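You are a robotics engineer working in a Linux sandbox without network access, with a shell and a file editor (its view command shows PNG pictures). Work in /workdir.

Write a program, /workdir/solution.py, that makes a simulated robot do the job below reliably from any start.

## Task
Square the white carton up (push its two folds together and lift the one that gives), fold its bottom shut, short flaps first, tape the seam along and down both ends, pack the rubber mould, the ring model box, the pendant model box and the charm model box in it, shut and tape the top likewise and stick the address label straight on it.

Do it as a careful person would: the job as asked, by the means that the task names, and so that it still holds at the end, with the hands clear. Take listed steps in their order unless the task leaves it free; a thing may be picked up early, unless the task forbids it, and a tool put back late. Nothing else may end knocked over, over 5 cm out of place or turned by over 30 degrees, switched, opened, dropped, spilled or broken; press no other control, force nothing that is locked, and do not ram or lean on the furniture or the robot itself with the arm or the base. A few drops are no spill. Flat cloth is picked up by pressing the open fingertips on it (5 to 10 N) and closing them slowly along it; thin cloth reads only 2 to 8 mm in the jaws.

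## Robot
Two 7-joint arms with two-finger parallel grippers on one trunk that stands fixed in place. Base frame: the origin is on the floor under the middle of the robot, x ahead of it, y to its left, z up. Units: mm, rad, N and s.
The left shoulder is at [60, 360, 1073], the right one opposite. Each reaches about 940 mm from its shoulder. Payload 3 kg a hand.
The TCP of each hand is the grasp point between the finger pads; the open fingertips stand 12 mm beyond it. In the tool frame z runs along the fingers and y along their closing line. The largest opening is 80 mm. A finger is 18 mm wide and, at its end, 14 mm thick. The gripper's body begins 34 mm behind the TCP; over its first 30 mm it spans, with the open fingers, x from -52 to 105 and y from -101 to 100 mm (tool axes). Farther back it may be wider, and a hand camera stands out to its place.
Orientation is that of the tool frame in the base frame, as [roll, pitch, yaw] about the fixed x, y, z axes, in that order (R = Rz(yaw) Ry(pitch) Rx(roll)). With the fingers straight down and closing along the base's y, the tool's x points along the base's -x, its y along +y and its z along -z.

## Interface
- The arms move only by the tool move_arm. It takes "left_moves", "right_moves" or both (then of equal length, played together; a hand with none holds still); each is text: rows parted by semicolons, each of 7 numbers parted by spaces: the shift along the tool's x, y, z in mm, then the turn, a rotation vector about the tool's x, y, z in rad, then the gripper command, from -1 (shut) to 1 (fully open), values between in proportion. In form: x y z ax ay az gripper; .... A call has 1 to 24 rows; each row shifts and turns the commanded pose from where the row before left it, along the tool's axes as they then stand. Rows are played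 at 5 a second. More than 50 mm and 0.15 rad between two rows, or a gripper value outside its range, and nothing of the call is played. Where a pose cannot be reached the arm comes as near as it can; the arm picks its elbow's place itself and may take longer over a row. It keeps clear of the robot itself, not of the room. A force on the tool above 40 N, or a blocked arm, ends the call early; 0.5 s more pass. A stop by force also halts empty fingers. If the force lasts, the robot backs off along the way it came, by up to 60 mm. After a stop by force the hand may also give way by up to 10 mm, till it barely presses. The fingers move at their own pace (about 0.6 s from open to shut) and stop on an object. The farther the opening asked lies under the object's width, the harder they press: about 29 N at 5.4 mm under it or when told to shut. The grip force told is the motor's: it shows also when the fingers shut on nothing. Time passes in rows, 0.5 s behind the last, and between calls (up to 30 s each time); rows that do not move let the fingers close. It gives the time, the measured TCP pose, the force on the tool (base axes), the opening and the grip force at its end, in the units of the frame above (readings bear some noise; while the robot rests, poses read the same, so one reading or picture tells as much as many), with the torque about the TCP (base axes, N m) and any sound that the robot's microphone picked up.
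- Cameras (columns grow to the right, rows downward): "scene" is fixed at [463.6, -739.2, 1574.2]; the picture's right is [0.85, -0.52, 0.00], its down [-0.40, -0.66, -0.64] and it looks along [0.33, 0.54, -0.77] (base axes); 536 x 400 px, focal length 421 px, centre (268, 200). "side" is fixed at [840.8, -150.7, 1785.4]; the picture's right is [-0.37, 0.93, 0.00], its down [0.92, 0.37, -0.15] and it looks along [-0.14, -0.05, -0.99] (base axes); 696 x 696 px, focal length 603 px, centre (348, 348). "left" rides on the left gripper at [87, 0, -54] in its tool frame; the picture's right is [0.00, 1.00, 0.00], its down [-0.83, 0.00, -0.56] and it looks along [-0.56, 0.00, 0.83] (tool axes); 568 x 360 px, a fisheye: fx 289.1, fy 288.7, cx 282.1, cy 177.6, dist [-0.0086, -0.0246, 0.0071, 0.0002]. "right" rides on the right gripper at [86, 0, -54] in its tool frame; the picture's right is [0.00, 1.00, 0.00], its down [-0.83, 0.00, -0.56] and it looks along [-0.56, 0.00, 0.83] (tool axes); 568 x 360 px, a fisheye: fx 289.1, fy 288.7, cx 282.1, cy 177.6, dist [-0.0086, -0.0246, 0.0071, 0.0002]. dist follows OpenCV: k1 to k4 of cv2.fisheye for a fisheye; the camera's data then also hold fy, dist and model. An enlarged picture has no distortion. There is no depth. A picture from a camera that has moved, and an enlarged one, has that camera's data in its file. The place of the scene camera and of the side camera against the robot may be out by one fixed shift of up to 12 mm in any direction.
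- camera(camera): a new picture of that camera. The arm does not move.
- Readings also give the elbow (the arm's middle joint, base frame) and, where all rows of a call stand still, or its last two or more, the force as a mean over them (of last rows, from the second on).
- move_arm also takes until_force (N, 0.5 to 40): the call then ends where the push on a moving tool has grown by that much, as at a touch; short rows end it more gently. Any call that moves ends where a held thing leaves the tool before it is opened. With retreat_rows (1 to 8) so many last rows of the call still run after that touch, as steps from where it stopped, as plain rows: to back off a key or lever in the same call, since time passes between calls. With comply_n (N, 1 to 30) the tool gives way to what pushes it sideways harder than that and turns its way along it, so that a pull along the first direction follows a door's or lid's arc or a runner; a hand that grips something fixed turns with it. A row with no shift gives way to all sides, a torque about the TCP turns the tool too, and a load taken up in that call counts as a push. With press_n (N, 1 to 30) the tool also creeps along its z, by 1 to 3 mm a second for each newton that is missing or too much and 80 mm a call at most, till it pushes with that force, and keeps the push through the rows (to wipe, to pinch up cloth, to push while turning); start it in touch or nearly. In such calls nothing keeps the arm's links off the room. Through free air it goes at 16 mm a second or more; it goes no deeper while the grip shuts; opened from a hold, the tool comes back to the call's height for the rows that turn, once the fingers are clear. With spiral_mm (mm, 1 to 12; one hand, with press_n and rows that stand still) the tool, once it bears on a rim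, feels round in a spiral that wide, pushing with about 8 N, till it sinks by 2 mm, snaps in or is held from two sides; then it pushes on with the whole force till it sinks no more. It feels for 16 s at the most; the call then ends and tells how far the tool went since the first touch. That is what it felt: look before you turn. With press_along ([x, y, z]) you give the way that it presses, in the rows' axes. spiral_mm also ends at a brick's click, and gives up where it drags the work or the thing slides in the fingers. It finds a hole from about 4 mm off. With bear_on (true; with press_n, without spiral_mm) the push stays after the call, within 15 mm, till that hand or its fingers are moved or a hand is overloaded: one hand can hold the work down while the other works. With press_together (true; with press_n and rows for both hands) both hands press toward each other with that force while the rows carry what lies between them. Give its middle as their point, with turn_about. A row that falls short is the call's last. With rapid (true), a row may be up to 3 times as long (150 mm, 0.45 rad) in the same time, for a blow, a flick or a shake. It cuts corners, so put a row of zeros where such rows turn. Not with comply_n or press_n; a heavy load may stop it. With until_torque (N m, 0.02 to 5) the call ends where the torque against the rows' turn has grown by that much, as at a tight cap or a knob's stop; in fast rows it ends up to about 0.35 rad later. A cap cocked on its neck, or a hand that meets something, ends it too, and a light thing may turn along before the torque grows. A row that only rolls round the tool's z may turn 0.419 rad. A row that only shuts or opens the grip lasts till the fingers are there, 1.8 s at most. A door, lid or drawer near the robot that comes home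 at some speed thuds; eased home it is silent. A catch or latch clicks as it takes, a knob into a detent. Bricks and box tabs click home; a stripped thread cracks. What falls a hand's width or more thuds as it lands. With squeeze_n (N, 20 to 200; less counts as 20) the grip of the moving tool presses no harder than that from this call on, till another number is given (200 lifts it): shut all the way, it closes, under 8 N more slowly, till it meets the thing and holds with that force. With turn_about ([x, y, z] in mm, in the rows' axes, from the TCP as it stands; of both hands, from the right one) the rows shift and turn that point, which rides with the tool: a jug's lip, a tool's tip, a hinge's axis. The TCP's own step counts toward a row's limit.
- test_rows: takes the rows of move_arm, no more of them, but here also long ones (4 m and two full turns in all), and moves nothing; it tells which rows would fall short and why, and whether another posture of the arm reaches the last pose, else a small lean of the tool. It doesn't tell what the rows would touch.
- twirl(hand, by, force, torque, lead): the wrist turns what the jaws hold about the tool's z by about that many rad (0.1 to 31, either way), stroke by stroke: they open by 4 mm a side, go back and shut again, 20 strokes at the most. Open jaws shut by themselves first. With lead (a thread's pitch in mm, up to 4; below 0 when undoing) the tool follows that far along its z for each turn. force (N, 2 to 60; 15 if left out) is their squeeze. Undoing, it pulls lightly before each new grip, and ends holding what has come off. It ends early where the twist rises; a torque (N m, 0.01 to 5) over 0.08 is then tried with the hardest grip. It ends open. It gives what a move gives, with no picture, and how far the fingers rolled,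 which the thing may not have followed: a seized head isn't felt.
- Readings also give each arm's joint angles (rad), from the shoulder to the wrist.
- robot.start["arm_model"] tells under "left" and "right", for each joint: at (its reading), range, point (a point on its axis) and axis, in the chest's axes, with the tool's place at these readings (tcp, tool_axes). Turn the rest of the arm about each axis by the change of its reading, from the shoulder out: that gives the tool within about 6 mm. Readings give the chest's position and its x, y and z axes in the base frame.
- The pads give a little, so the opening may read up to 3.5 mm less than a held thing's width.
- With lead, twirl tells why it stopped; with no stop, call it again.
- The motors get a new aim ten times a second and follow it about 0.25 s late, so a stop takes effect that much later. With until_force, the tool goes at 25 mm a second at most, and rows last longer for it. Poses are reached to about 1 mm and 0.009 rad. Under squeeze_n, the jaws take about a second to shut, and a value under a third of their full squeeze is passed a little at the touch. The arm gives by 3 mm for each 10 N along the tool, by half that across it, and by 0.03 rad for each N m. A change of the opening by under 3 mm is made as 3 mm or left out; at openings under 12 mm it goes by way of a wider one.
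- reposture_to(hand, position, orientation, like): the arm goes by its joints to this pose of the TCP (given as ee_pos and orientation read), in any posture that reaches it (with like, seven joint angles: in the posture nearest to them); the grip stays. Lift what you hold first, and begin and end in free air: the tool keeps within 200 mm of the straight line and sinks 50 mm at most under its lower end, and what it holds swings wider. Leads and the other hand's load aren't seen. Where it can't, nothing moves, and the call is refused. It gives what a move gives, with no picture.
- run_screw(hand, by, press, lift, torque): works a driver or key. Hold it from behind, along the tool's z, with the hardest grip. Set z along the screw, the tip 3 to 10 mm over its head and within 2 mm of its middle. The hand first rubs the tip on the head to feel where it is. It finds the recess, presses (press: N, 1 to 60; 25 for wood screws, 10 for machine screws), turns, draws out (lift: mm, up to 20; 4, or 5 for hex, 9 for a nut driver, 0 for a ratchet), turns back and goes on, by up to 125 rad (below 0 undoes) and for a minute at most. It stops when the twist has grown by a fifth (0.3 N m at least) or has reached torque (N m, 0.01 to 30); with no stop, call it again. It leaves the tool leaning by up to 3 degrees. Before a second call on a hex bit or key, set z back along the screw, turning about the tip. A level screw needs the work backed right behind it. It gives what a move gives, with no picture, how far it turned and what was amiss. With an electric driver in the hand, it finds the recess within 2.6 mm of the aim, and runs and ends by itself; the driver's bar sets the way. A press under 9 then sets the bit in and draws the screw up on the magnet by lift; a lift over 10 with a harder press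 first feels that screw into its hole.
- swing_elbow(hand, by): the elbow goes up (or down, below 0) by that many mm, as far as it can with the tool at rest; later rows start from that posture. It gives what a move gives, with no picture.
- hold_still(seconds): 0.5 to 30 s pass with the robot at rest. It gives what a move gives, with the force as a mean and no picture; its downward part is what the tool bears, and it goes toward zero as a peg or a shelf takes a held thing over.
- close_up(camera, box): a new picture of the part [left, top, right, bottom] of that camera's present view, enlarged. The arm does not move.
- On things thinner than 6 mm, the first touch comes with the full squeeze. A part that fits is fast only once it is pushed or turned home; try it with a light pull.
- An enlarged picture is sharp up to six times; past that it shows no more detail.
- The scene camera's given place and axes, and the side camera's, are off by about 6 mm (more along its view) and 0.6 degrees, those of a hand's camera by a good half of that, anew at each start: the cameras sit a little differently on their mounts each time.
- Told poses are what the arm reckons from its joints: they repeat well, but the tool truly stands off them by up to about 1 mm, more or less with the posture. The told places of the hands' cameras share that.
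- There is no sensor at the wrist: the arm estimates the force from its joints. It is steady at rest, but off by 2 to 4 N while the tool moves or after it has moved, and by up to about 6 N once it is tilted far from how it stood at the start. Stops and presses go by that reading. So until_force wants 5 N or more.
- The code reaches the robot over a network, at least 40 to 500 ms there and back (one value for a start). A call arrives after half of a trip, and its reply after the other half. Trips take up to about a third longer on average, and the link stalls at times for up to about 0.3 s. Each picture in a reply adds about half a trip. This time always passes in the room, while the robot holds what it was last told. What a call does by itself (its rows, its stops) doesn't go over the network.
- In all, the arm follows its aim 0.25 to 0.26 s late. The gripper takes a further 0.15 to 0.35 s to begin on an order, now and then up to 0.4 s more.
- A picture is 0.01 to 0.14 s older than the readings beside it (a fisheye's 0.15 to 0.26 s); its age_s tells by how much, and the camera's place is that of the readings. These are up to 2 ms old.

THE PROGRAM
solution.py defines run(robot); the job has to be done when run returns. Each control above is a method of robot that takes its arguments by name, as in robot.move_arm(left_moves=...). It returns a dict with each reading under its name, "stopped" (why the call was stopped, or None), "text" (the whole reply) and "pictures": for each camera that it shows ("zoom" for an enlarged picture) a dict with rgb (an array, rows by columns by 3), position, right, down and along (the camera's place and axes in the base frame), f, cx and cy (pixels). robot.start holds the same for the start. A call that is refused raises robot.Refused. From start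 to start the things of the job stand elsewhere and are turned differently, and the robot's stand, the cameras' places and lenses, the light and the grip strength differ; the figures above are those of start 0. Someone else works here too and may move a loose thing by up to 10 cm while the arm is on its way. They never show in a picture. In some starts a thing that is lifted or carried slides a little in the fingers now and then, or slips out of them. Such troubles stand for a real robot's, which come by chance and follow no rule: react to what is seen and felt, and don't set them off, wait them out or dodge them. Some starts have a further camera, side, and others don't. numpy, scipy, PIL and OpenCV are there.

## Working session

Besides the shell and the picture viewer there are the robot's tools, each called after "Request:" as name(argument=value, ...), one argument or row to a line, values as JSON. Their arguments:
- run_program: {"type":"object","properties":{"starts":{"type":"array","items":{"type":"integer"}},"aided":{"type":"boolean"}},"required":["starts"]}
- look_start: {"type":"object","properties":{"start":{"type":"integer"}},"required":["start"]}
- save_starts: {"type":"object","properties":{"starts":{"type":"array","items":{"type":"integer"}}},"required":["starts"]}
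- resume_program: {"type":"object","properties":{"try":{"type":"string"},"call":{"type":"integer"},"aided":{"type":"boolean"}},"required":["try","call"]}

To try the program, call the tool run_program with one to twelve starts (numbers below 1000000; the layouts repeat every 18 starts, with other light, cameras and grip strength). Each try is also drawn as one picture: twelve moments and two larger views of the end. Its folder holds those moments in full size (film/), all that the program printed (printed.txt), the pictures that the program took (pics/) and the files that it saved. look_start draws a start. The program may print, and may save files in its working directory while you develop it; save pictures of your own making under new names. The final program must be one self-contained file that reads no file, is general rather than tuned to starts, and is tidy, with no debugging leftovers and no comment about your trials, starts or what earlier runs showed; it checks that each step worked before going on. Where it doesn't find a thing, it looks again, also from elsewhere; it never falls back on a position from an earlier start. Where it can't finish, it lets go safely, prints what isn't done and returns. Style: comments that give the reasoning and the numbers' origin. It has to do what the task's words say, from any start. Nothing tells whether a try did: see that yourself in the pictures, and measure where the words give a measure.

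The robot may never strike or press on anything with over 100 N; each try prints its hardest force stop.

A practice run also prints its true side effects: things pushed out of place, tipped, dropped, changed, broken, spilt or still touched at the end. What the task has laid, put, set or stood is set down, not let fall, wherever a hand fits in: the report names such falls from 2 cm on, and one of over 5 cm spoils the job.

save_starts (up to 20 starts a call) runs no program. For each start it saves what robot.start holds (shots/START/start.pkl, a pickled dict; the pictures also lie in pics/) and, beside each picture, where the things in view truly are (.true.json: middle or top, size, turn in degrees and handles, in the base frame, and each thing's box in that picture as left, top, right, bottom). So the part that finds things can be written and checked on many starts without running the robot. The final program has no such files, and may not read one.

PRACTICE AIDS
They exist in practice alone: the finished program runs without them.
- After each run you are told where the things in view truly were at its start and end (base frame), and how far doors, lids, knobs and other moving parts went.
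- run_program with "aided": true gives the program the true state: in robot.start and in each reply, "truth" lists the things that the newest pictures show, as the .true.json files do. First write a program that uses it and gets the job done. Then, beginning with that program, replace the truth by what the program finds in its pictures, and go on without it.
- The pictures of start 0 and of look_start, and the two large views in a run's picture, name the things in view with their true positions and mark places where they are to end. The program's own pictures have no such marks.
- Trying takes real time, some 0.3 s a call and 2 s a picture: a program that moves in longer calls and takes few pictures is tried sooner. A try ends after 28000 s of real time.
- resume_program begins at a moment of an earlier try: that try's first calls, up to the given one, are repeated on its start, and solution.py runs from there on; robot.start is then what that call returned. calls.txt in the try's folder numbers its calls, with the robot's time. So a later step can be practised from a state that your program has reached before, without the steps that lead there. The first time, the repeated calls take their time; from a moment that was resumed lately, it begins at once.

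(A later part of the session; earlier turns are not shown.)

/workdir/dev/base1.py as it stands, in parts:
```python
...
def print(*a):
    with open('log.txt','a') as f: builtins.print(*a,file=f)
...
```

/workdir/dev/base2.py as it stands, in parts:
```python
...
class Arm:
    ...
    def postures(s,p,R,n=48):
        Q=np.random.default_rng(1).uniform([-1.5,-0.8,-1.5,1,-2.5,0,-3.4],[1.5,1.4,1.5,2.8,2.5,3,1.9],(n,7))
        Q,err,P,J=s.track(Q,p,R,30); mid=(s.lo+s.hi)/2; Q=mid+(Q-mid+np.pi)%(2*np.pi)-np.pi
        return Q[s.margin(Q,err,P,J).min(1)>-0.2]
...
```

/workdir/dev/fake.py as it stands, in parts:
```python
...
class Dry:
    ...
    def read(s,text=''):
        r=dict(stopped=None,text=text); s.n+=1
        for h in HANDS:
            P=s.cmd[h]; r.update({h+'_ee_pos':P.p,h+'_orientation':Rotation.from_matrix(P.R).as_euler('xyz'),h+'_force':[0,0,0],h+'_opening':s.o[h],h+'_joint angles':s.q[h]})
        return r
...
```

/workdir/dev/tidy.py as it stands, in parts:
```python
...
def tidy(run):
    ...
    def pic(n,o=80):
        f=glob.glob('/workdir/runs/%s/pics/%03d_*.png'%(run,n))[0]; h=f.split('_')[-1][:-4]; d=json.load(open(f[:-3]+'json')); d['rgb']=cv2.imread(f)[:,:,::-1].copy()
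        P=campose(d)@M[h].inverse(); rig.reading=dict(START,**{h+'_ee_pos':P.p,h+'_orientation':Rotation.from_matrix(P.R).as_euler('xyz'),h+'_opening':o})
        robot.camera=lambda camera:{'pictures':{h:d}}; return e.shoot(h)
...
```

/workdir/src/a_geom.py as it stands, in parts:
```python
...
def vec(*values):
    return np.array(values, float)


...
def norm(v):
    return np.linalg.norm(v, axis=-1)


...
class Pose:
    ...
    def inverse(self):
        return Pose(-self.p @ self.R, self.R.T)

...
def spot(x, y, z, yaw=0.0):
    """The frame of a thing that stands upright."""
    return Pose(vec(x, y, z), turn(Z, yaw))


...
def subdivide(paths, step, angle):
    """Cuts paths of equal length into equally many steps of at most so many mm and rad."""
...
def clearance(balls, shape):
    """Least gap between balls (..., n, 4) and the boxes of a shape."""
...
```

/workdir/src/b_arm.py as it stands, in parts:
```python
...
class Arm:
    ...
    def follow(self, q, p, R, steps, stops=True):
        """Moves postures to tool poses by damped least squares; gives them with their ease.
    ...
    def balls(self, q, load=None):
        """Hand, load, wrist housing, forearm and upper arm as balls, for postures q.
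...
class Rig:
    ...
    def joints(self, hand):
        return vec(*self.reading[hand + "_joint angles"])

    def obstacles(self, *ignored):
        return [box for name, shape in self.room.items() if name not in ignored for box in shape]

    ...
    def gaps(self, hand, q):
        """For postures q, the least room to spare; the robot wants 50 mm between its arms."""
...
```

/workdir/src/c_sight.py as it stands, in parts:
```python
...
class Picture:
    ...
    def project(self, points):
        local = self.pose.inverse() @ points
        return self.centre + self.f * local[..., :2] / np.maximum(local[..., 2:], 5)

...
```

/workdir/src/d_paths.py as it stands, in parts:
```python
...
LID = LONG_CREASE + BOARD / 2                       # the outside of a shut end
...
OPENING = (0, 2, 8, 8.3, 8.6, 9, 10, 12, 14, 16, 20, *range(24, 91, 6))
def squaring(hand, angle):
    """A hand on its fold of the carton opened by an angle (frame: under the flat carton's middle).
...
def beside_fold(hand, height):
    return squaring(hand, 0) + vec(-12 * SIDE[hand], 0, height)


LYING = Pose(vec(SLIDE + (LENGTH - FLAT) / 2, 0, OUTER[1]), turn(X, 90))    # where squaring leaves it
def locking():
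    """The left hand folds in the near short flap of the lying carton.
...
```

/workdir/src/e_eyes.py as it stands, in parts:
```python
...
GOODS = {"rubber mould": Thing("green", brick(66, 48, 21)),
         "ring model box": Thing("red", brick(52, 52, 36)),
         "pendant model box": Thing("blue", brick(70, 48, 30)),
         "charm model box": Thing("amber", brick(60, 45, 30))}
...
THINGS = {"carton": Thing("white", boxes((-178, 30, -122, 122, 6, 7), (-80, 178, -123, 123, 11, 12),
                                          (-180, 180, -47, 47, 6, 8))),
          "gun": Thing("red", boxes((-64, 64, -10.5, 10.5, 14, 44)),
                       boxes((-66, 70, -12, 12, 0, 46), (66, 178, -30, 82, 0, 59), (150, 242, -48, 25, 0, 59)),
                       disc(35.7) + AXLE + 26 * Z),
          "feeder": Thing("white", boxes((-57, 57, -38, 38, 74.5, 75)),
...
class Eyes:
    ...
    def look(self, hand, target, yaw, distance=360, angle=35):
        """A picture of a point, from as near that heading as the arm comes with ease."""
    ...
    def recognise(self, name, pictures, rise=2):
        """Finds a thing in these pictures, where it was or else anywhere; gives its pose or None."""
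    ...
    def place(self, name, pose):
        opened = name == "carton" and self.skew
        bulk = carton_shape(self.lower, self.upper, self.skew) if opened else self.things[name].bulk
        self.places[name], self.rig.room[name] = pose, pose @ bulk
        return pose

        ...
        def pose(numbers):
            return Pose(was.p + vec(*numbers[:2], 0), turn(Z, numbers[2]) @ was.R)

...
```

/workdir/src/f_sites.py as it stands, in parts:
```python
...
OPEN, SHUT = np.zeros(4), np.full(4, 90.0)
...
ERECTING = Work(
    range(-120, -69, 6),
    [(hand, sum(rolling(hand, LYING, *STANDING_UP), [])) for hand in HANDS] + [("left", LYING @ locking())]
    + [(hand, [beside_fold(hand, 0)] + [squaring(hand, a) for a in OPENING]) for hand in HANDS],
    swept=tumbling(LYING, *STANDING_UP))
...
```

View /workdir/tmp/m172.png

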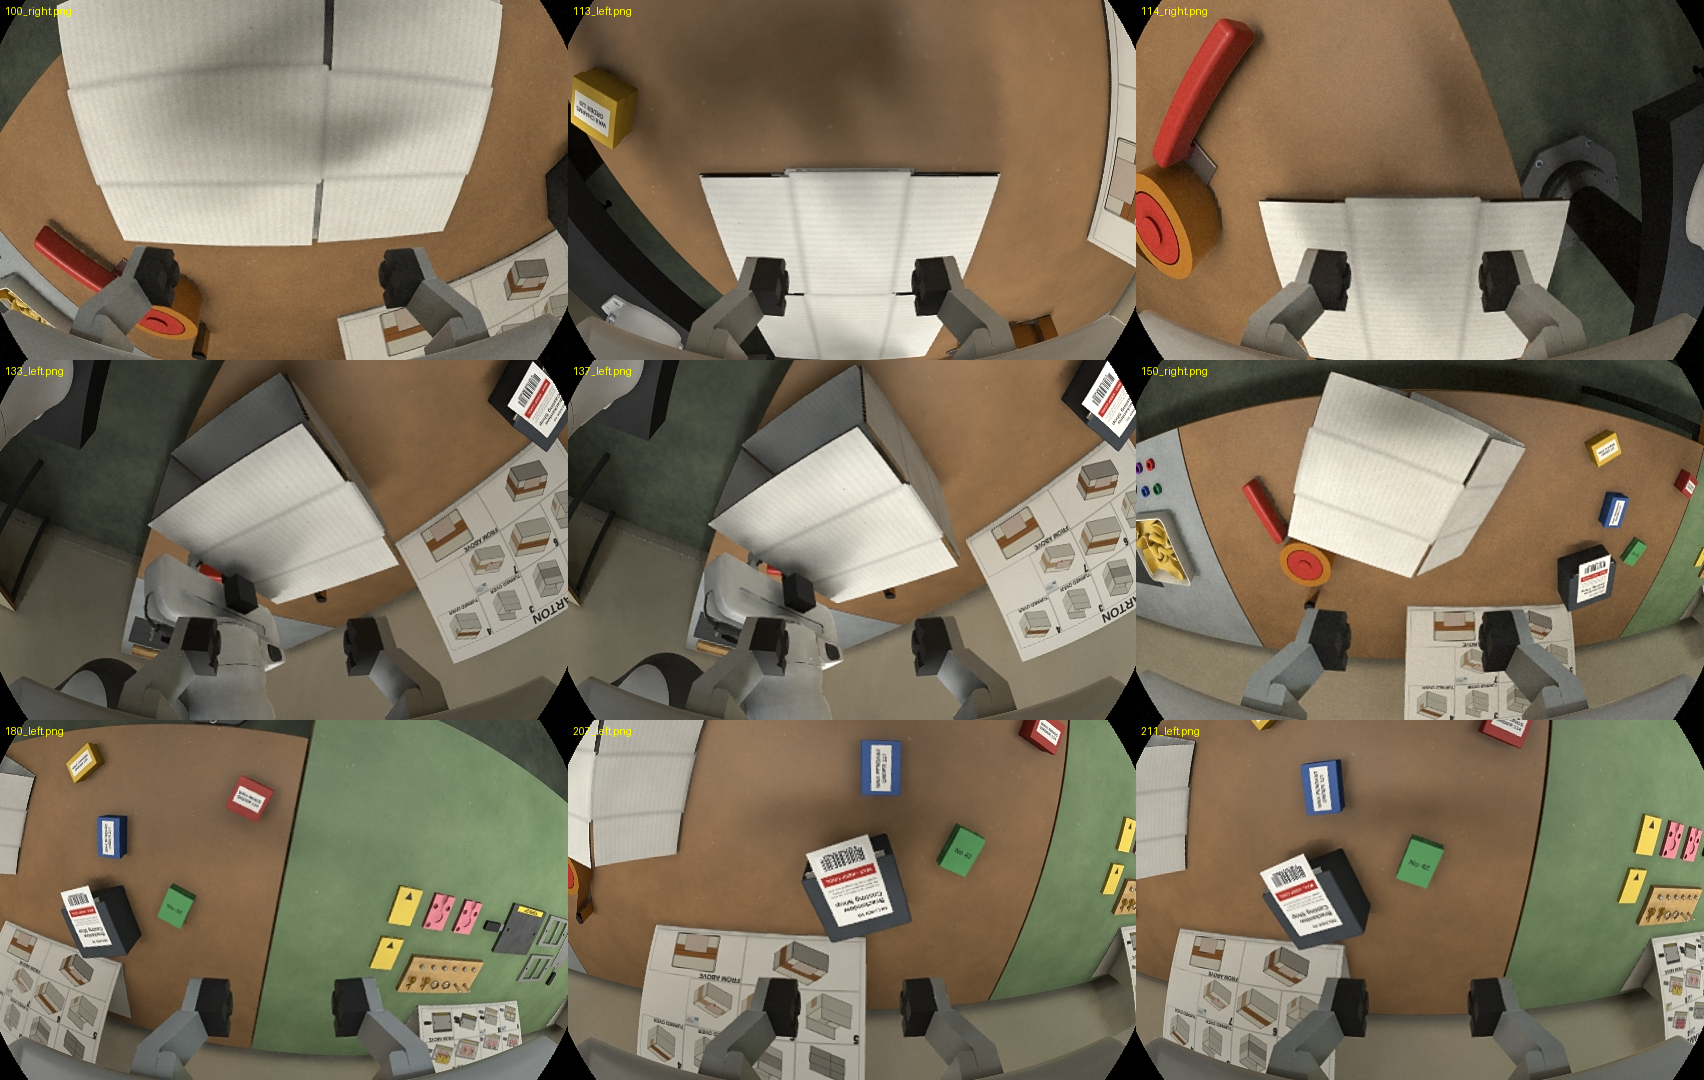

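View /workdir/tmp/m169.png

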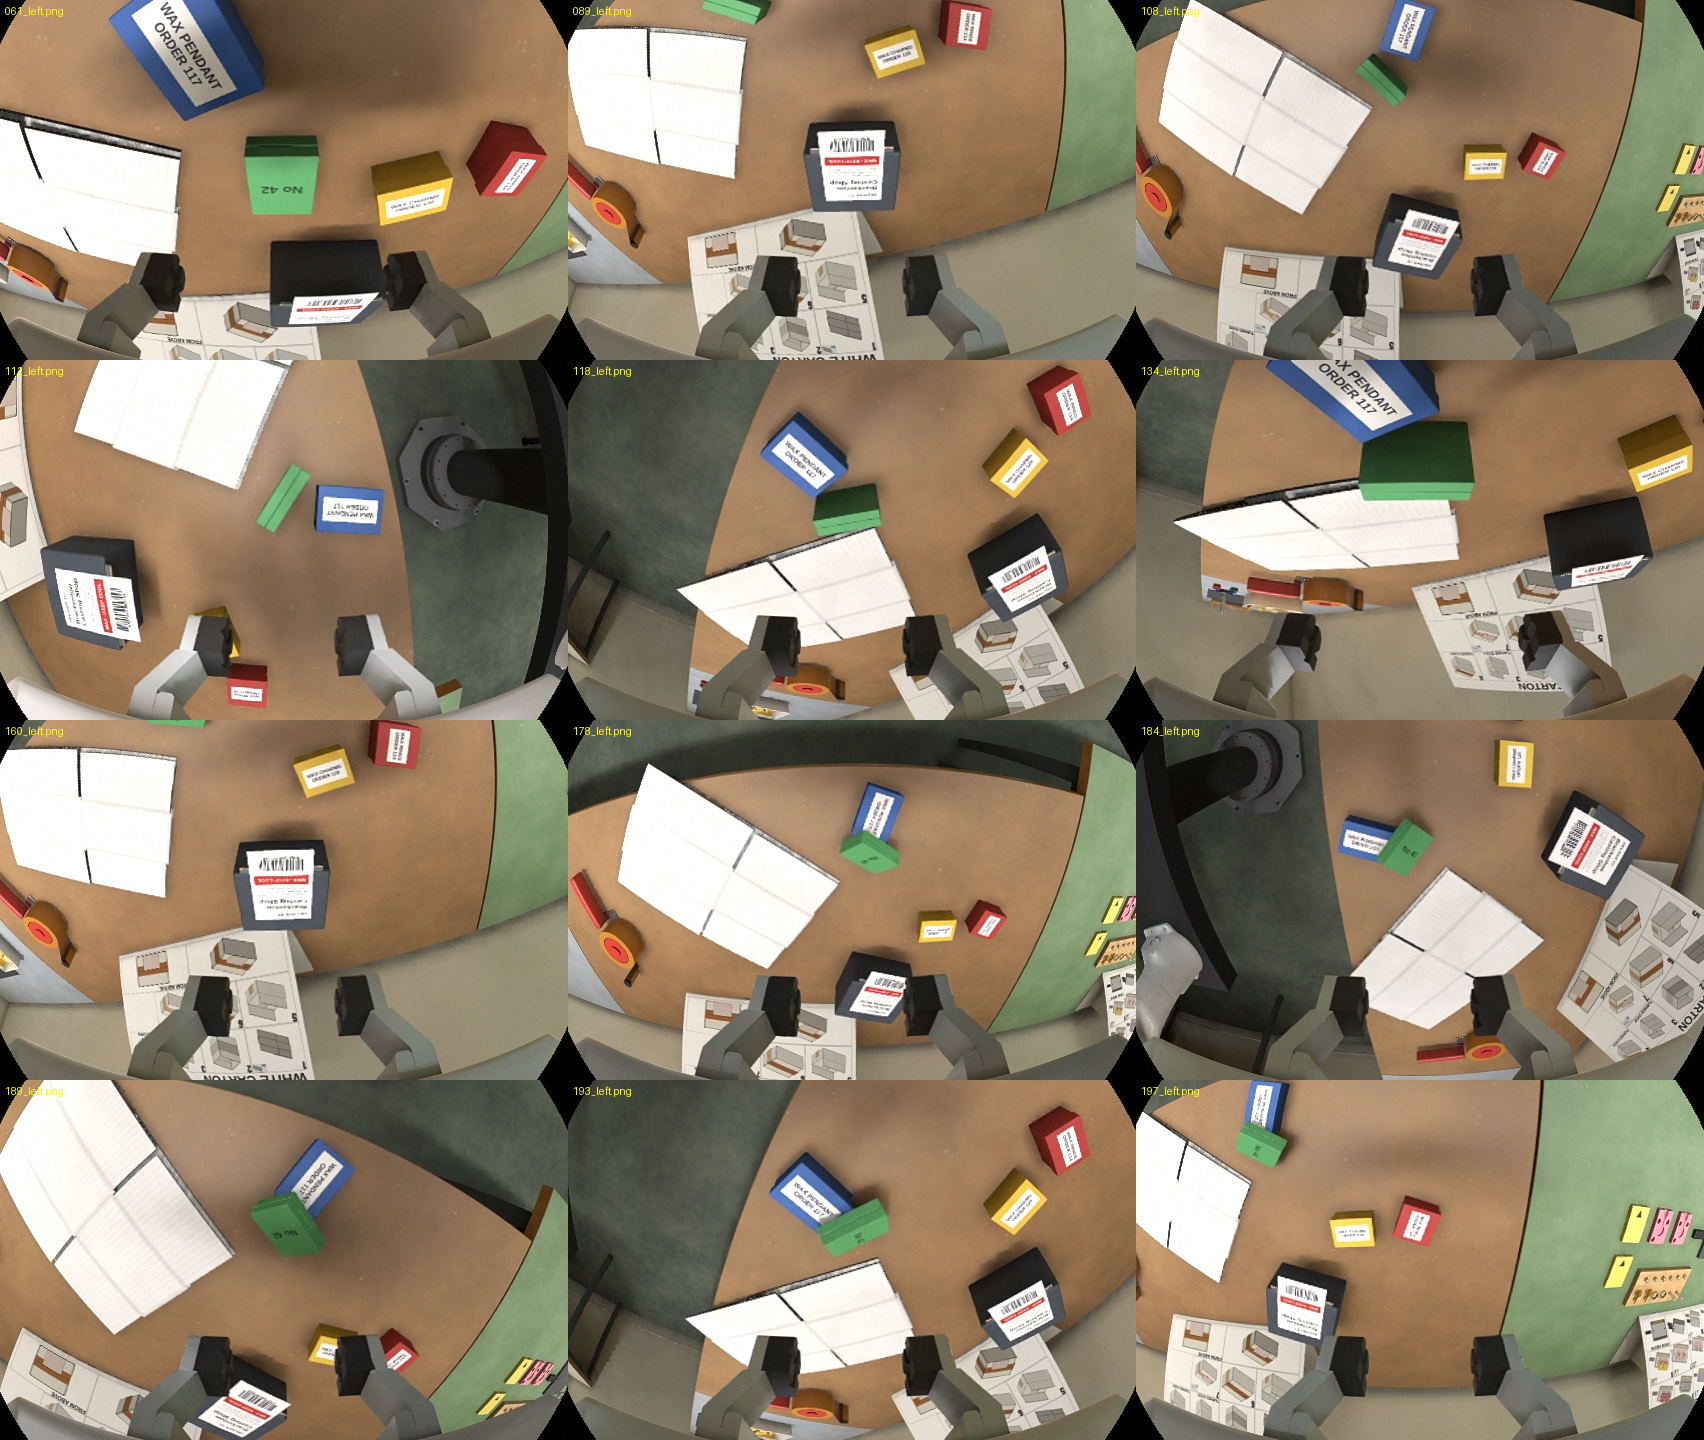

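```bash
cd /workdir; cat dev/tidy.py; cat dev/mk.sh; cat dev/dbg.py | head -120; cat runs/127_start175/pics/613_right.json | head -c 700; sed -n 1,99p src/e_eyes.py
```

```text
"""rebuilds Eyes from the pictures of a tidy run: e=tidy('108_start113'); p=e.pic(1044)"""
import json
exec(open('/workdir/dev/off.py').read())
def tidy(run):
    robot=Fake(); rig=Rig(robot); e=Eyes(rig)
    def campose(d): return Pose(vec(*d['position']),Rotation.from_matrix(np.column_stack([d[k] for k in('right','down','along')])).as_matrix())
    M={h:rig.pose(h).inverse()@campose(START['pictures'][h]) for h in HANDS}
    rig.other_arm=lambda h:np.zeros((1,0,4))
    def pic(n,o=80):
        f=glob.glob('/workdir/runs/%s/pics/%03d_*.png'%(run,n))[0]; h=f.split('_')[-1][:-4]; d=json.load(open(f[:-3]+'json')); d['rgb']=cv2.imread(f)[:,:,::-1].copy()
        P=campose(d)@M[h].inverse(); rig.reading=dict(START,**{h+'_ee_pos':P.p,h+'_orientation':Rotation.from_matrix(P.R).as_euler('xyz'),h+'_opening':o})
        robot.camera=lambda camera:{'pictures':{h:d}}; return e.shoot(h)
    N=sorted({int(f.split('/')[-1].split('_')[0]) for f in glob.glob('/workdir/runs/%s/pics/*.png'%run)})[1:9]
    e.look_round=lambda h:[pic(n) for n in (N[:4] if h=='left' else N[4:])]
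    rig.park=rig.shift=lambda *a,**k:0; rig.travel=lambda h,*p:p[0]; rig.touch=lambda *a:Pose(vec(0,0,752.5))
    e.survey(); e.pic=pic; return e
#!/bin/bash
# usage: mk.sh [run-prefix step]  -> builds solution.py with debug hooks (dev/e1.py may override); prints the call to resume from
cd /workdir; cat src/*.py dev/armdata.py dev/dbg.py dev/e1.py > solution.py
python3 - "$@" <<'P' 
import sys,glob,pickle,zlib,base64
ck=None
if len(sys.argv)>2:
    f=glob.glob(f'runs/{sys.argv[1]}*/ck_{int(sys.argv[2]):02d}.pkl'); f=sorted(f,key=len)[0]; raw=open(f,'rb').read(); ck=base64.b64encode(zlib.compress(raw)).decode(); print(f,'call',pickle.loads(raw)['n'])
open('solution.py','a').write('\nCK=%r\n'%ck)
P
python3 -m py_compile solution.py
# ---- development hooks (never part of the final program)
import builtins, pickle, time, traceback
np.set_printoptions(suppress=True,linewidth=200,precision=2)
def print(*a):
    with open('log.txt','a') as f: builtins.print(*a,file=f)
DBG={'n':0,'truth':{},'hop':False}
_note=Rig.note
def note(s,r):
    _note(s,r)
    if r.get('heard'): print('   heard',r['heard'])
    if r['stopped'] and 'as was asked' not in r['stopped']: print('   STOP',r['stopped'][:150])
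    for k,v in r.items():
        if 'out of reach' in k: print('   !',k,v)
Rig.note=note
_hop=Rig.hop
def hop(s,h,q):
    was=s.joints(h); t=s.reading['time']; d=np.abs(q-s.joints(h)).max(); ok=_hop(s,h,q); e=np.abs(q-s.joints(h)).max()
    if not ok or e>0.3 or DBG['hop'] or s.reading['time']-t>6: print('   hop',h,ok,'d%.2f err %.2f %.1fs'%(d,e,s.reading['time']-t),q,was,s.reading['text'][:s.reading['text'].find('time')][:200] if s.reading['time']-t>6 else '')
    return ok
Rig.hop=hop
_init=Rig.__init__
def init(s,robot):
    if 'arm_model' not in robot.start:
        r=robot.hold_still(seconds=0.5); pics=robot.start.get('pictures'); robot.start.update(r); robot.start.update(ARM); robot.start['pictures']=pics
    _init(s,robot); DBG['rig']=s
    for h in HANDS:
        if s.reading[h+'_finger_force']>15: s.jaws[h]=0
Rig.__init__=init
def st(tag,hs=HANDS):
    s=DBG['rig']; print(tag,'t=%.0f'%s.reading['time'],' | '.join('%s p%s F%s o%.1f'%(h[0],s.pose(h).p.round(1),s.force(h),s.opening(h)) for h in hs))
def tr(tag='',more=(),T=None):
    T={t['name']:t for t in (T or DBG['rig'].reading.get('truth') or [])}; DBG['truth'].update(T); o=[]
    for n,t in sorted(T.items()):
        if 'now' in t and 'carton' in n:
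            if abs(t['now'])>.5 and 'back wall' not in n and not ('right wall' in n and 'white carton left wall' in T): o.append(''.join(w[0] for w in n.replace('back','K').split()[2:])+'=%g'%(round(t['now'],1 if 'wall' in n else 0)+0))
        elif n=='white carton' or any(m in n for m in more): o.append('%s %s y%s t%s'%(n.split()[-1 if n=='white carton' else 0],[int(x) for x in t.get('centre',t.get('top'))],t['yaw'],t.get('tilt')))
    print('  T',tag,' '.join(o)); return DBG['truth']
def dproj(c,P):
    d=np.asarray(P,float)-c['position']; x,y,z=d@c['right'],d@c['down'],d@c['along']
    if c.get('model')=='fisheye':
        r=np.hypot(x,y)+1e-9; t=np.arctan2(r,z)
        return np.stack([c['cx']+c['f']*t*x/r,c['cy']+c['fy']*t*y/r],-1)
    return np.stack([c['cx']+c['f']*x/z,c['cy']+c['f']*y/z],-1)
def snap(cam,name=None,P=None,rad=220,more=()):
    robot=DBG['rig'].robot; r=robot.camera(camera=cam); p=r['pictures'][cam]; T=r.get('truth')
    if P is not None:
        uv=dproj(p,P); k=rad/norm(P-p['position'])*p['f']; H,W=p['rgb'].shape[:2]
        try: p=robot.close_up(camera=cam,box=[int(max(0,uv[0]-k)),int(max(0,uv[1]-k)),int(min(W,uv[0]+k)),int(min(H,uv[1]+k))])['pictures']['zoom']
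        except Exception as e: print('zoom',e)
    if name:
        im=p['rgb'][:,:,::-1]; DBG['n']+=1; name='v%02d_%s'%(DBG['n'],name)
        cv2.imwrite(name+'.png',im[::-1,::-1] if cam in HANDS else im); pickle.dump(dict(p,poses={h:(DBG['rig'].pose(h).p,DBG['rig'].pose(h).R) for h in HANDS},truth=T),open(name+'.pkl','wb'))
    return tr(name or '',more,T) if T else None
def campose(pos,target,right):
    al=unit(target-pos); r=unit(right-al*(right@al)); R=np.column_stack([r,np.cross(al,r),al])@np.array([[0,1,0],[-0.828,0,-0.561],[-0.561,0,0.828]])
    R=Rotation.from_matrix(R).as_matrix(); return Pose(pos-R@[86.5,0,-54],R)
def truecarton(up):
    T=DBG['truth']; c=vec(*T['white carton']['centre']); a=T['white carton']['yaw']; u=turn(Z,a)@X; w=np.cross(Z,u)*-up
    th=[t['now'] for n,t in T.items() if n.endswith(('left wall','right wall'))]; th=th[0] if th else 90
    m=c+76.75*(u*cos(th)+w*sin(th)); return spot(m[0],m[1],740,wrap(a+30,180)-30)
CONSTS=[OPEN,SHUT,ERECTING,FLIPPING,FILLING,ADDRESSING,*SEALING]
def plain(o):
    if isinstance(o,Pose): return ('@P',o.p,o.R)
    if isinstance(o,Thing): return ('@G',(o.colour,o.shape,o.bulk,o.detail),0)
    for i,w in enumerate(CONSTS):
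        if o is w: return ('@C',i,0)
    if isinstance(o,tuple): return ('@T',[plain(v) for v in o],0)
    if isinstance(o,dict): return {k:plain(v) for k,v in o.items()}
    if isinstance(o,list): return [plain(v) for v in o]
    return o
def unplain(o):
    if isinstance(o,tuple) and len(o)==3 and isinstance(o[0],str) and o[0]=='@G': return Thing(*o[1])
    if isinstance(o,tuple) and len(o)==3 and isinstance(o[0],str) and o[0]=='@P': return Pose(o[1],o[2])
    if isinstance(o,tuple) and len(o)==3 and isinstance(o[0],str): return CONSTS[o[1]] if o[0]=='@C' else tuple(unplain(o[1]))
    if isinstance(o,dict): return {k:unplain(v) for k,v in o.items()}
    if isinstance(o,list): return [unplain(v) for v in o]
    return o
SKIP={'robot','arms','reading','rig','eyes','planner','steps'}
def parts(job): return dict(job=job,rig=job.rig,eyes=job.eyes)
class Counted:
    def __init__(s,robot,n): s._r=robot; s.n=n; s.start=robot.start; s.Refused=robot.Refused
    def __getattr__(s,k):
        f=getattr(s._r,k)
        def g(**a):
            r=f(**a); s.n+=1; return r
        return g
_site=Planner.site
def site(s,*a):
    t=time.time(); w,r=_site(s,*a); print('  site',r.p.round(),round(r.yaw),'same' if r is a[0] else '',w.onward,'%.0fs'%(time.time()-t)); return w,r
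Planner.site=site
_shoot=Eyes.shoot
def shoot(s,h):
    r=s.rig.robot; got={}
    class R:
        def camera(_,**k): got.update(r.camera(**k)); return got
    s.rig.robot=R()
    try: p=_shoot(s,h)
    finally: s.rig.robot=r
    T=got.get('truth') or []; DBG['truth'].update({t['name']:t for t in T}); DBG['last']=T
    for hand,(n,g) in DBG['job'].held.items():
        for t in T:
            if t['name'].endswith(n):
                b=THINGS[n].bulk.reshape(-1,3); print('  INHAND',n.split()[0],((s.rig.pose(hand)@g.inverse()).inverse()@vec(*t['centre'])-(b.min(0)+b.max(0))/2).round())
    if KEEP: pickle.dump(dict(got['pictures'][h],hand=h,truth=T,reading={k:v for k,v in s.rig.reading.items() if k not in('pictures','truth')},eyes=plain({k:v for k,v in vars(s).items() if k not in SKIP}),room=s.rig.room,load=s.rig.load),open('shot_%04d.pkl'%r.n,'wb'))
    return p
Eyes.shoot=shoot
_fit=fit; SH=[]
def fit(*a):
    r=_fit(*a); SH.append(int(100*r[1])); return r
_rec=Eyes.recognise
def recognise(s,n,*a,**k):
    SH.clear(); was=s.places.get(n); r=_rec(s,n,*a,**k); t=DBG['truth'].get({'carton':'white carton'}.get(n,n))
    if 'leaflet' in s.rig.room and len(a[0])<8 or r is None: print('  see',n.split()[0],'#%d'%s.rig.robot.n,r and '%s %.1f'%(r.p.round(1),r.yaw),'moved %.1f %.1f'%tuple(r.gap(was)*(1,57.3)) if r and was else '','q%d/%d'%(max(SH+[0]),len(SH)),*(('sk%.1f'%s.skew,s.upper.round(),truestate()) if n=='carton' and s.skew else ()),'true %s %s'%(t['centre'],t['yaw']) if t and n!='carton' else '')
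    return r
Eyes.recognise=recognise
KEEP=True; UNTIL=99
def after(job): pass
def run(robot):
    import base64,zlib
    ck=pickle.loads(zlib.decompress(base64.b64decode(CK))) if CK else dict(i=0,n=0,state={})
{"position": [455.7, 258.8, 881.3], "right": [0.9992, 0.0405, -0.0025], "down": [0.0199, -0.434, 0.9007], "along": [0.0354, -0.9, -0.4345], "f": 289.1, "cx": 282.1, "cy": 177.6, "fy": 288.7, "dist": [-0.0086, -0.0246, 0.0071, 0.0002], "model": "fisheye", "age_s": 0.206}# ---------------------------------------------------------------- finding things

class Thing:
    """What to look for: the colour and shape of a telling part, and the room the whole takes up."""

    def __init__(self, colour, shape, bulk=None, detail=None):
        self.colour, self.shape, self.bulk = colour, shape, shape if bulk is None else bulk
        self.detail, self.size = detail, np.ptp(shape, (0, 1))

    def locate(self, guess, pictures, rise):
        if self.detail is None:
            return locate(self.shape, guess, pictures, self.colour, rise=rise)
        return locate(np.vstack([self.shape, self.detail]), guess, pictures, None, rise=rise)


GOODS = {"rubber mould": Thing("green", brick(66, 48, 21)),
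         "ring model box": Thing("red", brick(52, 52, 36)),
         "pendant model box": Thing("blue", brick(70, 48, 30)),
         "charm model box": Thing("amber", brick(60, 45, 30))}
AXLE = vec(121, 26.5, 29)       # the middle of the gun's roll
# The flat carton lies on its left part only. The gun is known by its handle (x toward its
# roll), the feeder by the label on it (x away from the label's free end).
THINGS = {"carton": Thing("white", boxes((-178, 30, -122, 122, 6, 7), (-80, 178, -123, 123, 11, 12),
                                          (-180, 180, -47, 47, 6, 8))),
          "gun": Thing("red", boxes((-64, 64, -10.5, 10.5, 14, 44)),
                       boxes((-66, 70, -12, 12, 0, 46), (66, 178, -30, 82, 0, 59), (150, 242, -48, 25, 0, 59)),
                       disc(35.7) + AXLE + 26 * Z),
          "feeder": Thing("white", boxes((-57, 57, -38, 38, 74.5, 75)),
                          boxes((-33, 86, -61, 61, 0, 76), (-57, -33, -38, 38, 70, 76))),
          **GOODS}
# After a fall the goods may rest on any face.
RESTS = {name: [Thing(thing.colour, brick(*np.delete(thing.size, up), thing.size[up])) for up in (2, 0, 1)]
         for name, thing in GOODS.items()}
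# The gun's plate, handle and roll, with the core's two ends. Grey says little, as the carton is
# grey too, and glare may turn the tape the colour of the bench.
RIM_OF_ROLL = np.array([turn(Z, angle) @ X for angle in range(0, 360, 20)])
GUN_PARTS = [(vec((230, -28, 1), (150, 41, 1), (46, 40, 1), (46, -15, 1), (226, -40, 1)), {"white": 0.2, "dark": 0.2}),
             (AXLE + 35.7 * RIM_OF_ROLL - 25 * Z, {"red": 1}),
             (THINGS["gun"].shape[0], {"red": 1}),
             (np.vstack([AXLE + 55 * RIM_OF_ROLL + z * Z for z in (-24, 24)]), {"amber": 1, "bench": -0.4}),
             (AXLE + 35.7 * RIM_OF_ROLL + 25 * Z, {"red": 1})]
LEAFLET = Pose(0 * Z, turn(Y, 30)) @ boxes((0, 3, -210, 210, 0, 300))      # an A3 sheet, leaning back
CAMERA = vec(86.5, 0, -54)      # in the tool frame; it looks 34 degrees past the fingers' direction
# Camera x, y, heading and angle from the vertical. They cover the arms' common reach, and their
# headings differ widely so that they also show how the cameras are mounted.
SURVEY = {"left": ((430, 250, 0, 25), (460, -60, 60, 30), (480, 0, -15, 18), (600, 420, -80, 45)),
          "right": ((500, -240, 10, 22), (600, -200, -75, 35), (430, -520, 0, 25), (600, -580, 80, 45))}


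def viewpoint(place, yaw, angle):
    R = lean(turn(Z, yaw) @ X, angle - 34)
    return Pose(place - R @ CAMERA, R)


def carton_shape(lower, upper, skew=90):
    """The opened carton: how far in the flaps of each end are, and the angle between its walls.

    The flaps are listed as far, left, near, right. Shut ones join, as tape hides their seam.
    """
    parts = []
    sides = 2 * [(LENGTH / 2, WIDTH / 2, SHORT_CREASE), (WIDTH / 2, LENGTH / 2, LONG_CREASE)]
    for k, (out, half, height) in enumerate(sides):
        side = spot(0, 0, 0, 90 * k)
        parts.append(side @ boxes((out, out + BOARD, -half, half, -height, height)))
        for end, angle in ((-1, lower[k]), (1, upper[k])):
            crease = side @ Pose(vec(out + BOARD / 2, 0, height), turn(Y, -angle))
            parts.append(crease @ brick(BOARD, 2 * half - 4, FLAP + (angle == 90)) * (1, 1, end))
    return np.vstack(parts) @ np.array([X, vec(cos(skew), sin(skew), 0), Z])


class Eyes:
    """The hand cameras and what they have found; keeps the rig's picture of the room up to date."""

    def __init__(self, rig):
        self.rig = rig
        self.mounts, self.bench_colour, self.places, self.heights = {}, {}, {}, {}
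        self.things, self.rounds = dict(THINGS), dict.fromkeys(HANDS, 0)
        self.lifted = set()                             # the things that may have fallen over
        self.top = self.front = self.right = self.left = None
        self.lower = self.upper = self.skew = None      # of the carton, once it is opened

    def shoot(self, hand):
        rig = self.rig
        picture = Picture(rig.robot.camera(camera=hand)["pictures"][hand], hand)
        jaw = rig.opening(hand) / 2
        finger = boxes((-11, 11, jaw - 2, jaw + 19, -34, 13), (-14, 16, jaw - 3, jaw + 35, -34, -12),
                       (-30, 33, 0, 100, -45, -31))
        picture.hide(rig.pose(hand) @ np.vstack([finger, finger * (1, -1, 1)]))
        if rig.load[hand] is not None:
            picture.hide(rig.pose(hand) @ (1.15 * rig.load[hand][None, :, :3]))
        picture.hide(np.array([ball[:3] + 0.9 * ball[3] * (2 * CORNERS - 1) @ picture.pose.R.T
                               for ball in rig.other_arm(hand)[0]
                               if (picture.pose.inverse() @ ball[:3])[2] > ball[3]]).reshape(-1, 8, 3))
        if self.mounts:
            picture.pose = picture.told @ self.mounts[hand]
            picture.sort_colours(self.bench_colour[hand])
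        return picture

    def look(self, hand, target, yaw, distance=360, angle=35):
```

```bash
cd /workdir && cat > tmp/a175.py <<'E'
exec(open('/workdir/dev/tidy.py').read())
np.set_printoptions(suppress=True,precision=1)
e=tidy('127_start175')
def hit(p,uv,z):
    # bench point for a pixel
    g=np.insert(np.dstack(np.mgrid[300:900:1.0,-400:500:1.0]),2,z,axis=2).reshape(-1,3)
    q=p.project(g); return g[np.nanargmin(norm(q-uv))]
for n in (546,557,567,582,589,603,613,619,625):
    p=e.pic(n); print(n,p.hand,'cam',p.pose.p,'tcp',e.rig.pose(p.hand).p,'z',e.rig.pose(p.hand).R[:,2].round(2))
e.lower,e.upper,e.skew=SHUT,OPEN.copy(),90
for n in (582,557,603,613):
    e.upper,e.skew=OPEN.copy(),90
    e.place('carton',spot(540,-120,740+LID,0))
    r=e.recognise('carton',[e.pic(n)]); print(n,r and (r.p,r.yaw),e.upper)
p=e.pic(613)
for uv in ((792,868),(1010,872)): print('613 foot',hit(p,vec(uv[0]-568,uv[1]-720),740))
p=e.pic(603); print('603 foot',hit(p,vec(313,982-720),740))
E
python3 tmp/a175.py; sed -n 140,343p src/d_paths.py | grep -n "def holds" -A42
```

```text
546 left cam [581.  245.9 908.9] tcp [539.5 170.2 855.9] z [-0.  0. -1.]
557 right cam [576.2 238.2 891.2] tcp [528.2 147.5 864.1] z [-0.1 -0.2 -1. ]
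567 right cam [ 561.8  -90.6 1156.7] tcp [ 588.1  -22.9 1079.2] z [-0.1 -0.3 -1. ]
582 right cam [ 542.   -46.5 1171.1] tcp [ 602.7  -70.8 1087.4] z [-0.3  0.1 -0.9]
589 left cam [647.9 384.2 923. ] tcp [708.5 322.1 870.8] z [ 0. -0. -1.]
603 left cam [458.6 261.4 923.1] tcp [457.7 174.8 870.5] z [-0. -0. -1.]
613 right cam [458.4 263.8 880.7] tcp [458.3 157.7 879.3] z [ 0.  -0.5 -0.9]
619 right cam [459.6 262.1 880.8] tcp [460.2 156.  879.3] z [ 0.  -0.5 -0.9]
625 right cam [457.5 263.  880.3] tcp [459.1 156.8 879. ] z [ 0.  -0.5 -0.9]
582 (array([573.7, -62.5, 789.8]), np.float64(-18.136842335653782)) [-1.1 -1.6  0.2 -1.2]
557 (array([592.9, -64.5, 789.8]), np.float64(-16.073561700907398)) [ 6.7 -1.2  6.1  0. ]
603 (array([572.7, -67.2, 789.8]), np.float64(-21.082182059589368)) [0. 0. 0. 0.]
613 None [0. 0. 0. 0.]
613 foot [350. 141. 740.]
613 foot [476. 145. 740.]
603 foot [383. 148. 740.]
136:def holds(size, to_pack):
137-    """The ways to take one of the goods, the roomiest for the jaws first.
138-
139-    To pack it, the leaning hand takes it by its very top, so that it will clear the wall by
140-    5 mm. The flat mould is held so that it dips, as it would else not reach the floor.
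141-    Just to move it, the hand may turn a little from what is near, and lean till camera or block
142-    nears the bench. A thing on edge is best taken leaning so far that the hand can lay it flat.
143-    """
144-    ways = [(toward, abs(size @ toward) / 2) for toward in (X, -X, Y, -Y)]
145-    if to_pack:
146-        dip = 16 if size[2] < 25 else 2
147-        inset = INSET - 5 - size[2] * sin(dip)
148-        return [Pose((half - inset) * toward + (size + 3) * Z, lean(toward, STOOP - dip)) for toward, half in ways]
149-    righting = [Pose((4 - half) * toward + (size - 12) * Z, lean(toward, 35)) for toward, half in ways[2:]]
150-    return (righting if on_edge(size) else []) + [
151-        Pose(k * (half - 12) * toward + (size - 5 + abs(tilt) / 10) * Z, lean(turn(Z, askew) @ toward, tilt))
152-        for pair, askew in ((ways[:2], 0), (ways[2:], 0), (ways[:2], 15), (ways[:2], -15))
153-        for tilt in (0, -15, 15, -30, 25, -42) for k in (0, -1, 1) for toward, half in pair]
154-
155-
156-def on_edge(size):
157-    return size[2] > size[1]
158-
159-
160-def laid_flat(size, grasp):
161-    """A grasp on a thing on edge, in the frame of that thing as it will lie with the hand's side up."""
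162-    up = -np.sign(grasp.R[1, 2]) * Y
163-    return Pose((size[2] * Z - size[1] * up) / 2, axes(up, X if size[2] > size[0] else Z)).inverse() @ grasp
164-
165-
166-def packing(side, height, aside=0):
167-    """The hand goes down along a long wall (1: left, -1: right) to a height over the floor.
168-
169-    It sidesteps, so that load, camera and block each pass the flaps' edges with room to spare.
170-    For the block it also stoops 6 degrees more, which makes it 7 mm narrower.
171-    """
172-    way = ((-7, 90, 0), (-7, 45, 0), (-7, 17, 0), (5, 11, 0), (5, -2, 0), (-4, -45, 6), (-4, -71, 6),
173-           (-3, -85, 0), (-3, max(FLOOR + height, DEEPEST) - RIM, 0))
174-    return [Pose(vec(0, side * (WIDTH / 2 - INSET + y + aside), RIM + z), lean(side * Y, STOOP + more))
175-            for y, z, more in way]
176-
177-
178-def holding_label(slope, above, ahead=0):
```

```bash
cd /workdir && cat > tmp/a172.py <<'E'
exec(open('/workdir/dev/tidy.py').read())
np.set_printoptions(suppress=True,precision=2)
e=tidy('127_start172'); rig=e.rig
print('front',e.front,e.top)
e.place('carton',spot(490,-350,740,-110))
r=e.recognise('carton',[e.pic(113,50),e.pic(114,50)]); print('flat',r.p,r.yaw)
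flat=r
for i,(hand,path) in enumerate(ERECTING.paths):
    print(i,hand,rig.arms[hand].postures([flat@path],rig.obstacles('carton',*GOODS),24,work=path[0].inverse()@[*THINGS['carton'].shape])[1])
e.lower,e.upper,e.skew=OPEN,OPEN,90
ly=e.place('carton',flat@LYING); print('lying',ly.p,ly.yaw)
for n in (133,137):
    r=e.recognise('carton',[e.pic(n,50)]); print(n,r.p,r.yaw,e.skew,e.upper)
    path=r@locking()
    for tries in (96,300):
        q,ease=rig.arms['left'].postures(subdivide([path],25,0.08),rig.obstacles(),tries,rig.joints('left') if 0 else None)
        arm=rig.arms['left']; mine=arm.balls(q)
        print(' ease',ease,q,'obst',{k:clearance(mine,v).round() for k,v in rig.room.items()},'trunk',clearance(mine[:,:-12],rig.trunk))
        a,b=mine[:,:-12][:,:,None],mine[:,-4:][:,None]; print(' self',(norm(a[...,:3]-b[...,:3])-a[...,3]-b[...,3]).min()-20, 'start',path[0].p)
E
python3 tmp/a172.py; awk '$1>=70 && $1<120' runs/127_start172/calls.txt | awk '{printf "%s:%s:%s ", $1,$2,substr($4,1,4)}'
```

```text
front 335.0 740.0
flat [ 484.03 -362.62  740.  ] -113.15356128406559
0 left [0.3]
1 right [0.6]
2 left [0.12]
3 left [0.21]
4 right [0.41]
lying [ 482.26 -366.76  818.5 ] -113.15356128406559
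133 [ 482.27 -376.64  818.5 ] -112.71919714787603 97.8202685524318 [-0.9   1.76 -0.29 -5.28]
 ease [0.11] [[-0.34  1.09  1.45  2.03  1.41  0.2   0.53]] obst {'bench': array([228.]), 'neighbours': array([279.]), 'carton': array([124.]), 'gun': array([421.]), 'feeder': array([217.]), 'rubber mould': array([286.]), 'ring model box': array([196.]), 'pendant model box': array([220.]), 'charm model box': array([201.]), 'leaflet': array([364.])} trunk [249.58]
 self 329.80302229515013 start [ 437.58 -198.43 1019.26]
 ease [0.11] [[-0.32  0.97  1.38  2.03  1.52  0.3   0.5 ]] obst {'bench': array([228.]), 'neighbours': array([302.]), 'carton': array([124.]), 'gun': array([421.]), 'feeder': array([217.]), 'rubber mould': array([286.]), 'ring model box': array([196.]), 'pendant model box': array([220.]), 'charm model box': array([201.]), 'leaflet': array([364.])} trunk [249.58]
 self 334.6817055813444 start [ 437.58 -198.43 1019.26]
137 [ 477.8  -386.53  818.5 ] -112.64037088333859 89.87779350977988 [-0.52  0.87 -0.2  -3.81]
 ease [0.1] [[-0.31  1.12  1.46  2.01  1.43  0.17  0.5 ]] obst {'bench': array([228.]), 'neighbours': array([275.]), 'carton': array([117.]), 'gun': array([415.]), 'feeder': array([222.]), 'rubber mould': array([291.]), 'ring model box': array([194.]), 'pendant model box': array([224.]), 'charm model box': array([201.]), 'leaflet': array([368.])} trunk [240.1]
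 self 328.6217888384172 start [ 432.87 -208.39 1019.26]
 ease [0.1] [[-0.31  1.12  1.46  2.01  1.43  0.17  0.5 ]] obst {'bench': array([228.]), 'neighbours': array([275.]), 'carton': array([117.]), 'gun': array([415.]), 'feeder': array([222.]), 'rubber mould': array([291.]), 'ring model box': array([194.]), 'pendant model box': array([224.]), 'charm model box': array([201.]), 'leaflet': array([368.])} trunk [240.1]
 self 328.6217888384172 start [ 432.87 -208.39 1019.26]
70:135.8:move 71:137.8:repo 72:139.6:repo 73:140.4:move 74:140.5:came 75:143.6:move 76:144.8:move 77:145.8:move 78:146.8:move 79:147.6:move 80:152.3:move 81:153.9:move 82:153.9:came 83:155.7:move 84:157.3:repo 85:158.8:repo 86:160.6:repo 87:161.3:move 88:163.1:move 89:164.9:repo 90:167.5:repo 91:169.3:repo 92:170.9:move 93:170.9:came 94:171.1:came 95:173.3:move 96:175.2:move 97:176.6:move 98:178.4:move 99:183.8:move 100:189.2:move 101:192.2:move 102:193.6:move 103:195.0:move 104:196.2:move 105:198.1:move 106:200.5:move 107:202.2:repo 108:203.9:repo 109:204.7:move 110:204.7:came 111:207.1:move 112:208.1:repo 113:208.9:move 114:208.9:came 115:211.3:move 116:214.1:hold 117:215.5:move 118:218.5:move 119:221.0:repo 
```

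```bash
cd /workdir && cat >> tmp/a172.py <<'E'
print('--- with the right arm')
del rig.other_arm
qr,er=rig.arms['right'].postures(subdivide([flat@([beside_fold('right',110)]+[squaring('right',a) for a in OPENING])],25,0.08),rig.obstacles('carton'),96,vec(*START['right_joint angles']))
for pose in flat@([beside_fold('right',110)]+[squaring('right',a) for a in OPENING]):
    qr,_=rig.arms['right'].follow(qr,pose.p[None],pose.R[None],6)
qr,_=rig.arms['right'].follow(qr,(pose+r.R[:,0]*20).p[None],pose.R[None],6)
rig.other_arm=lambda h:np.zeros((1,0,4))
p=e.pic(137,50); look=rig.pose('left'); del rig.other_arm
rig.reading=dict(rig.reading,**{'right_joint angles':qr[0]})
L=rig.arms['left']
seeds=np.random.default_rng(1).uniform([-1.5,-0.8,-1.5,1,-2.5,0,-3.4],[1.5,1.4,1.5,2.8,2.5,3,1.9],(40,7))
ql,el=L.follow(seeds,np.tile(look.p,(40,1)),np.tile(look.R,(40,1,1)),30)
for here in ql[el>0.2][:10]:
    q,ease=L.postures(subdivide([path],25,0.08),rig.obstacles(),96,here)
    print(here,'->',q[0],ease,'gap',rig.gaps('left',q),'dist %.1f'%norm(q-here)[0])
E
python3 tmp/a172.py | sed -n '/---/,$p'
```

```text
--- with the right arm
[-1.38 -0.33  2.39  1.86  0.32  0.72 -0.14] -> [-0.31  1.12  1.46  2.01  1.43  0.17  0.5 ] [0.1] gap [108.27] dist 2.5
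[ 1.87  0.37 -0.88  1.85  0.4   0.74 -0.19] -> [-0.31  1.12  1.46  2.01  1.43  0.17  0.5 ] [0.1] gap [108.27] dist 3.6
[ 0.43  0.32  0.69  1.86 -0.33  0.72  0.27] -> [-0.32  1.23  1.51  2.03  1.29  0.07  0.56] [0.1] gap [108.27] dist 2.3
[ 0.04  0.55  1.18  1.83 -0.72  0.84  0.5 ] -> [-0.32  1.23  1.51  2.03  1.29  0.07  0.56] [0.1] gap [108.27] dist 2.3
[ 1.45  0.27 -0.42  1.87  0.14  0.69 -0.02] -> [-0.31  1.12  1.46  2.01  1.43  0.17  0.5 ] [0.1] gap [108.27] dist 3.1
[ 0.79  0.26  0.3   1.87 -0.14  0.69  0.16] -> [-0.31  1.12  1.46  2.01  1.43  0.17  0.5 ] [0.1] gap [108.27] dist 2.5
[ 0.33  0.35  0.8   1.85 -0.4   0.73  0.32] -> [-0.32  1.23  1.51  2.03  1.29  0.07  0.56] [0.1] gap [108.27] dist 2.3
[ 0.87  0.25  0.21  1.87 -0.11  0.69  0.13] -> [-0.31  1.12  1.46  2.01  1.43  0.17  0.5 ] [0.1] gap [108.27] dist 2.5
[ 1.86  0.37 -0.87  1.85  0.4   0.73 -0.18] -> [-0.31  1.12  1.46  2.01  1.43  0.17  0.5 ] [0.1] gap [108.27] dist 3.5
[ 0.63  0.28  0.46  1.86 -0.21  0.7   0.2 ] -> [-0.31  1.12  1.46  2.01  1.43  0.17  0.5 ] [0.1] gap [108.27] dist 2.4
```

Request:
save_starts(
  starts=[172],
)

```text
shots/172: start.pkl, pics/000_scene.true.json, pics/000_right.true.json, pics/000_left.true.json, pics/000_side.true.json
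```

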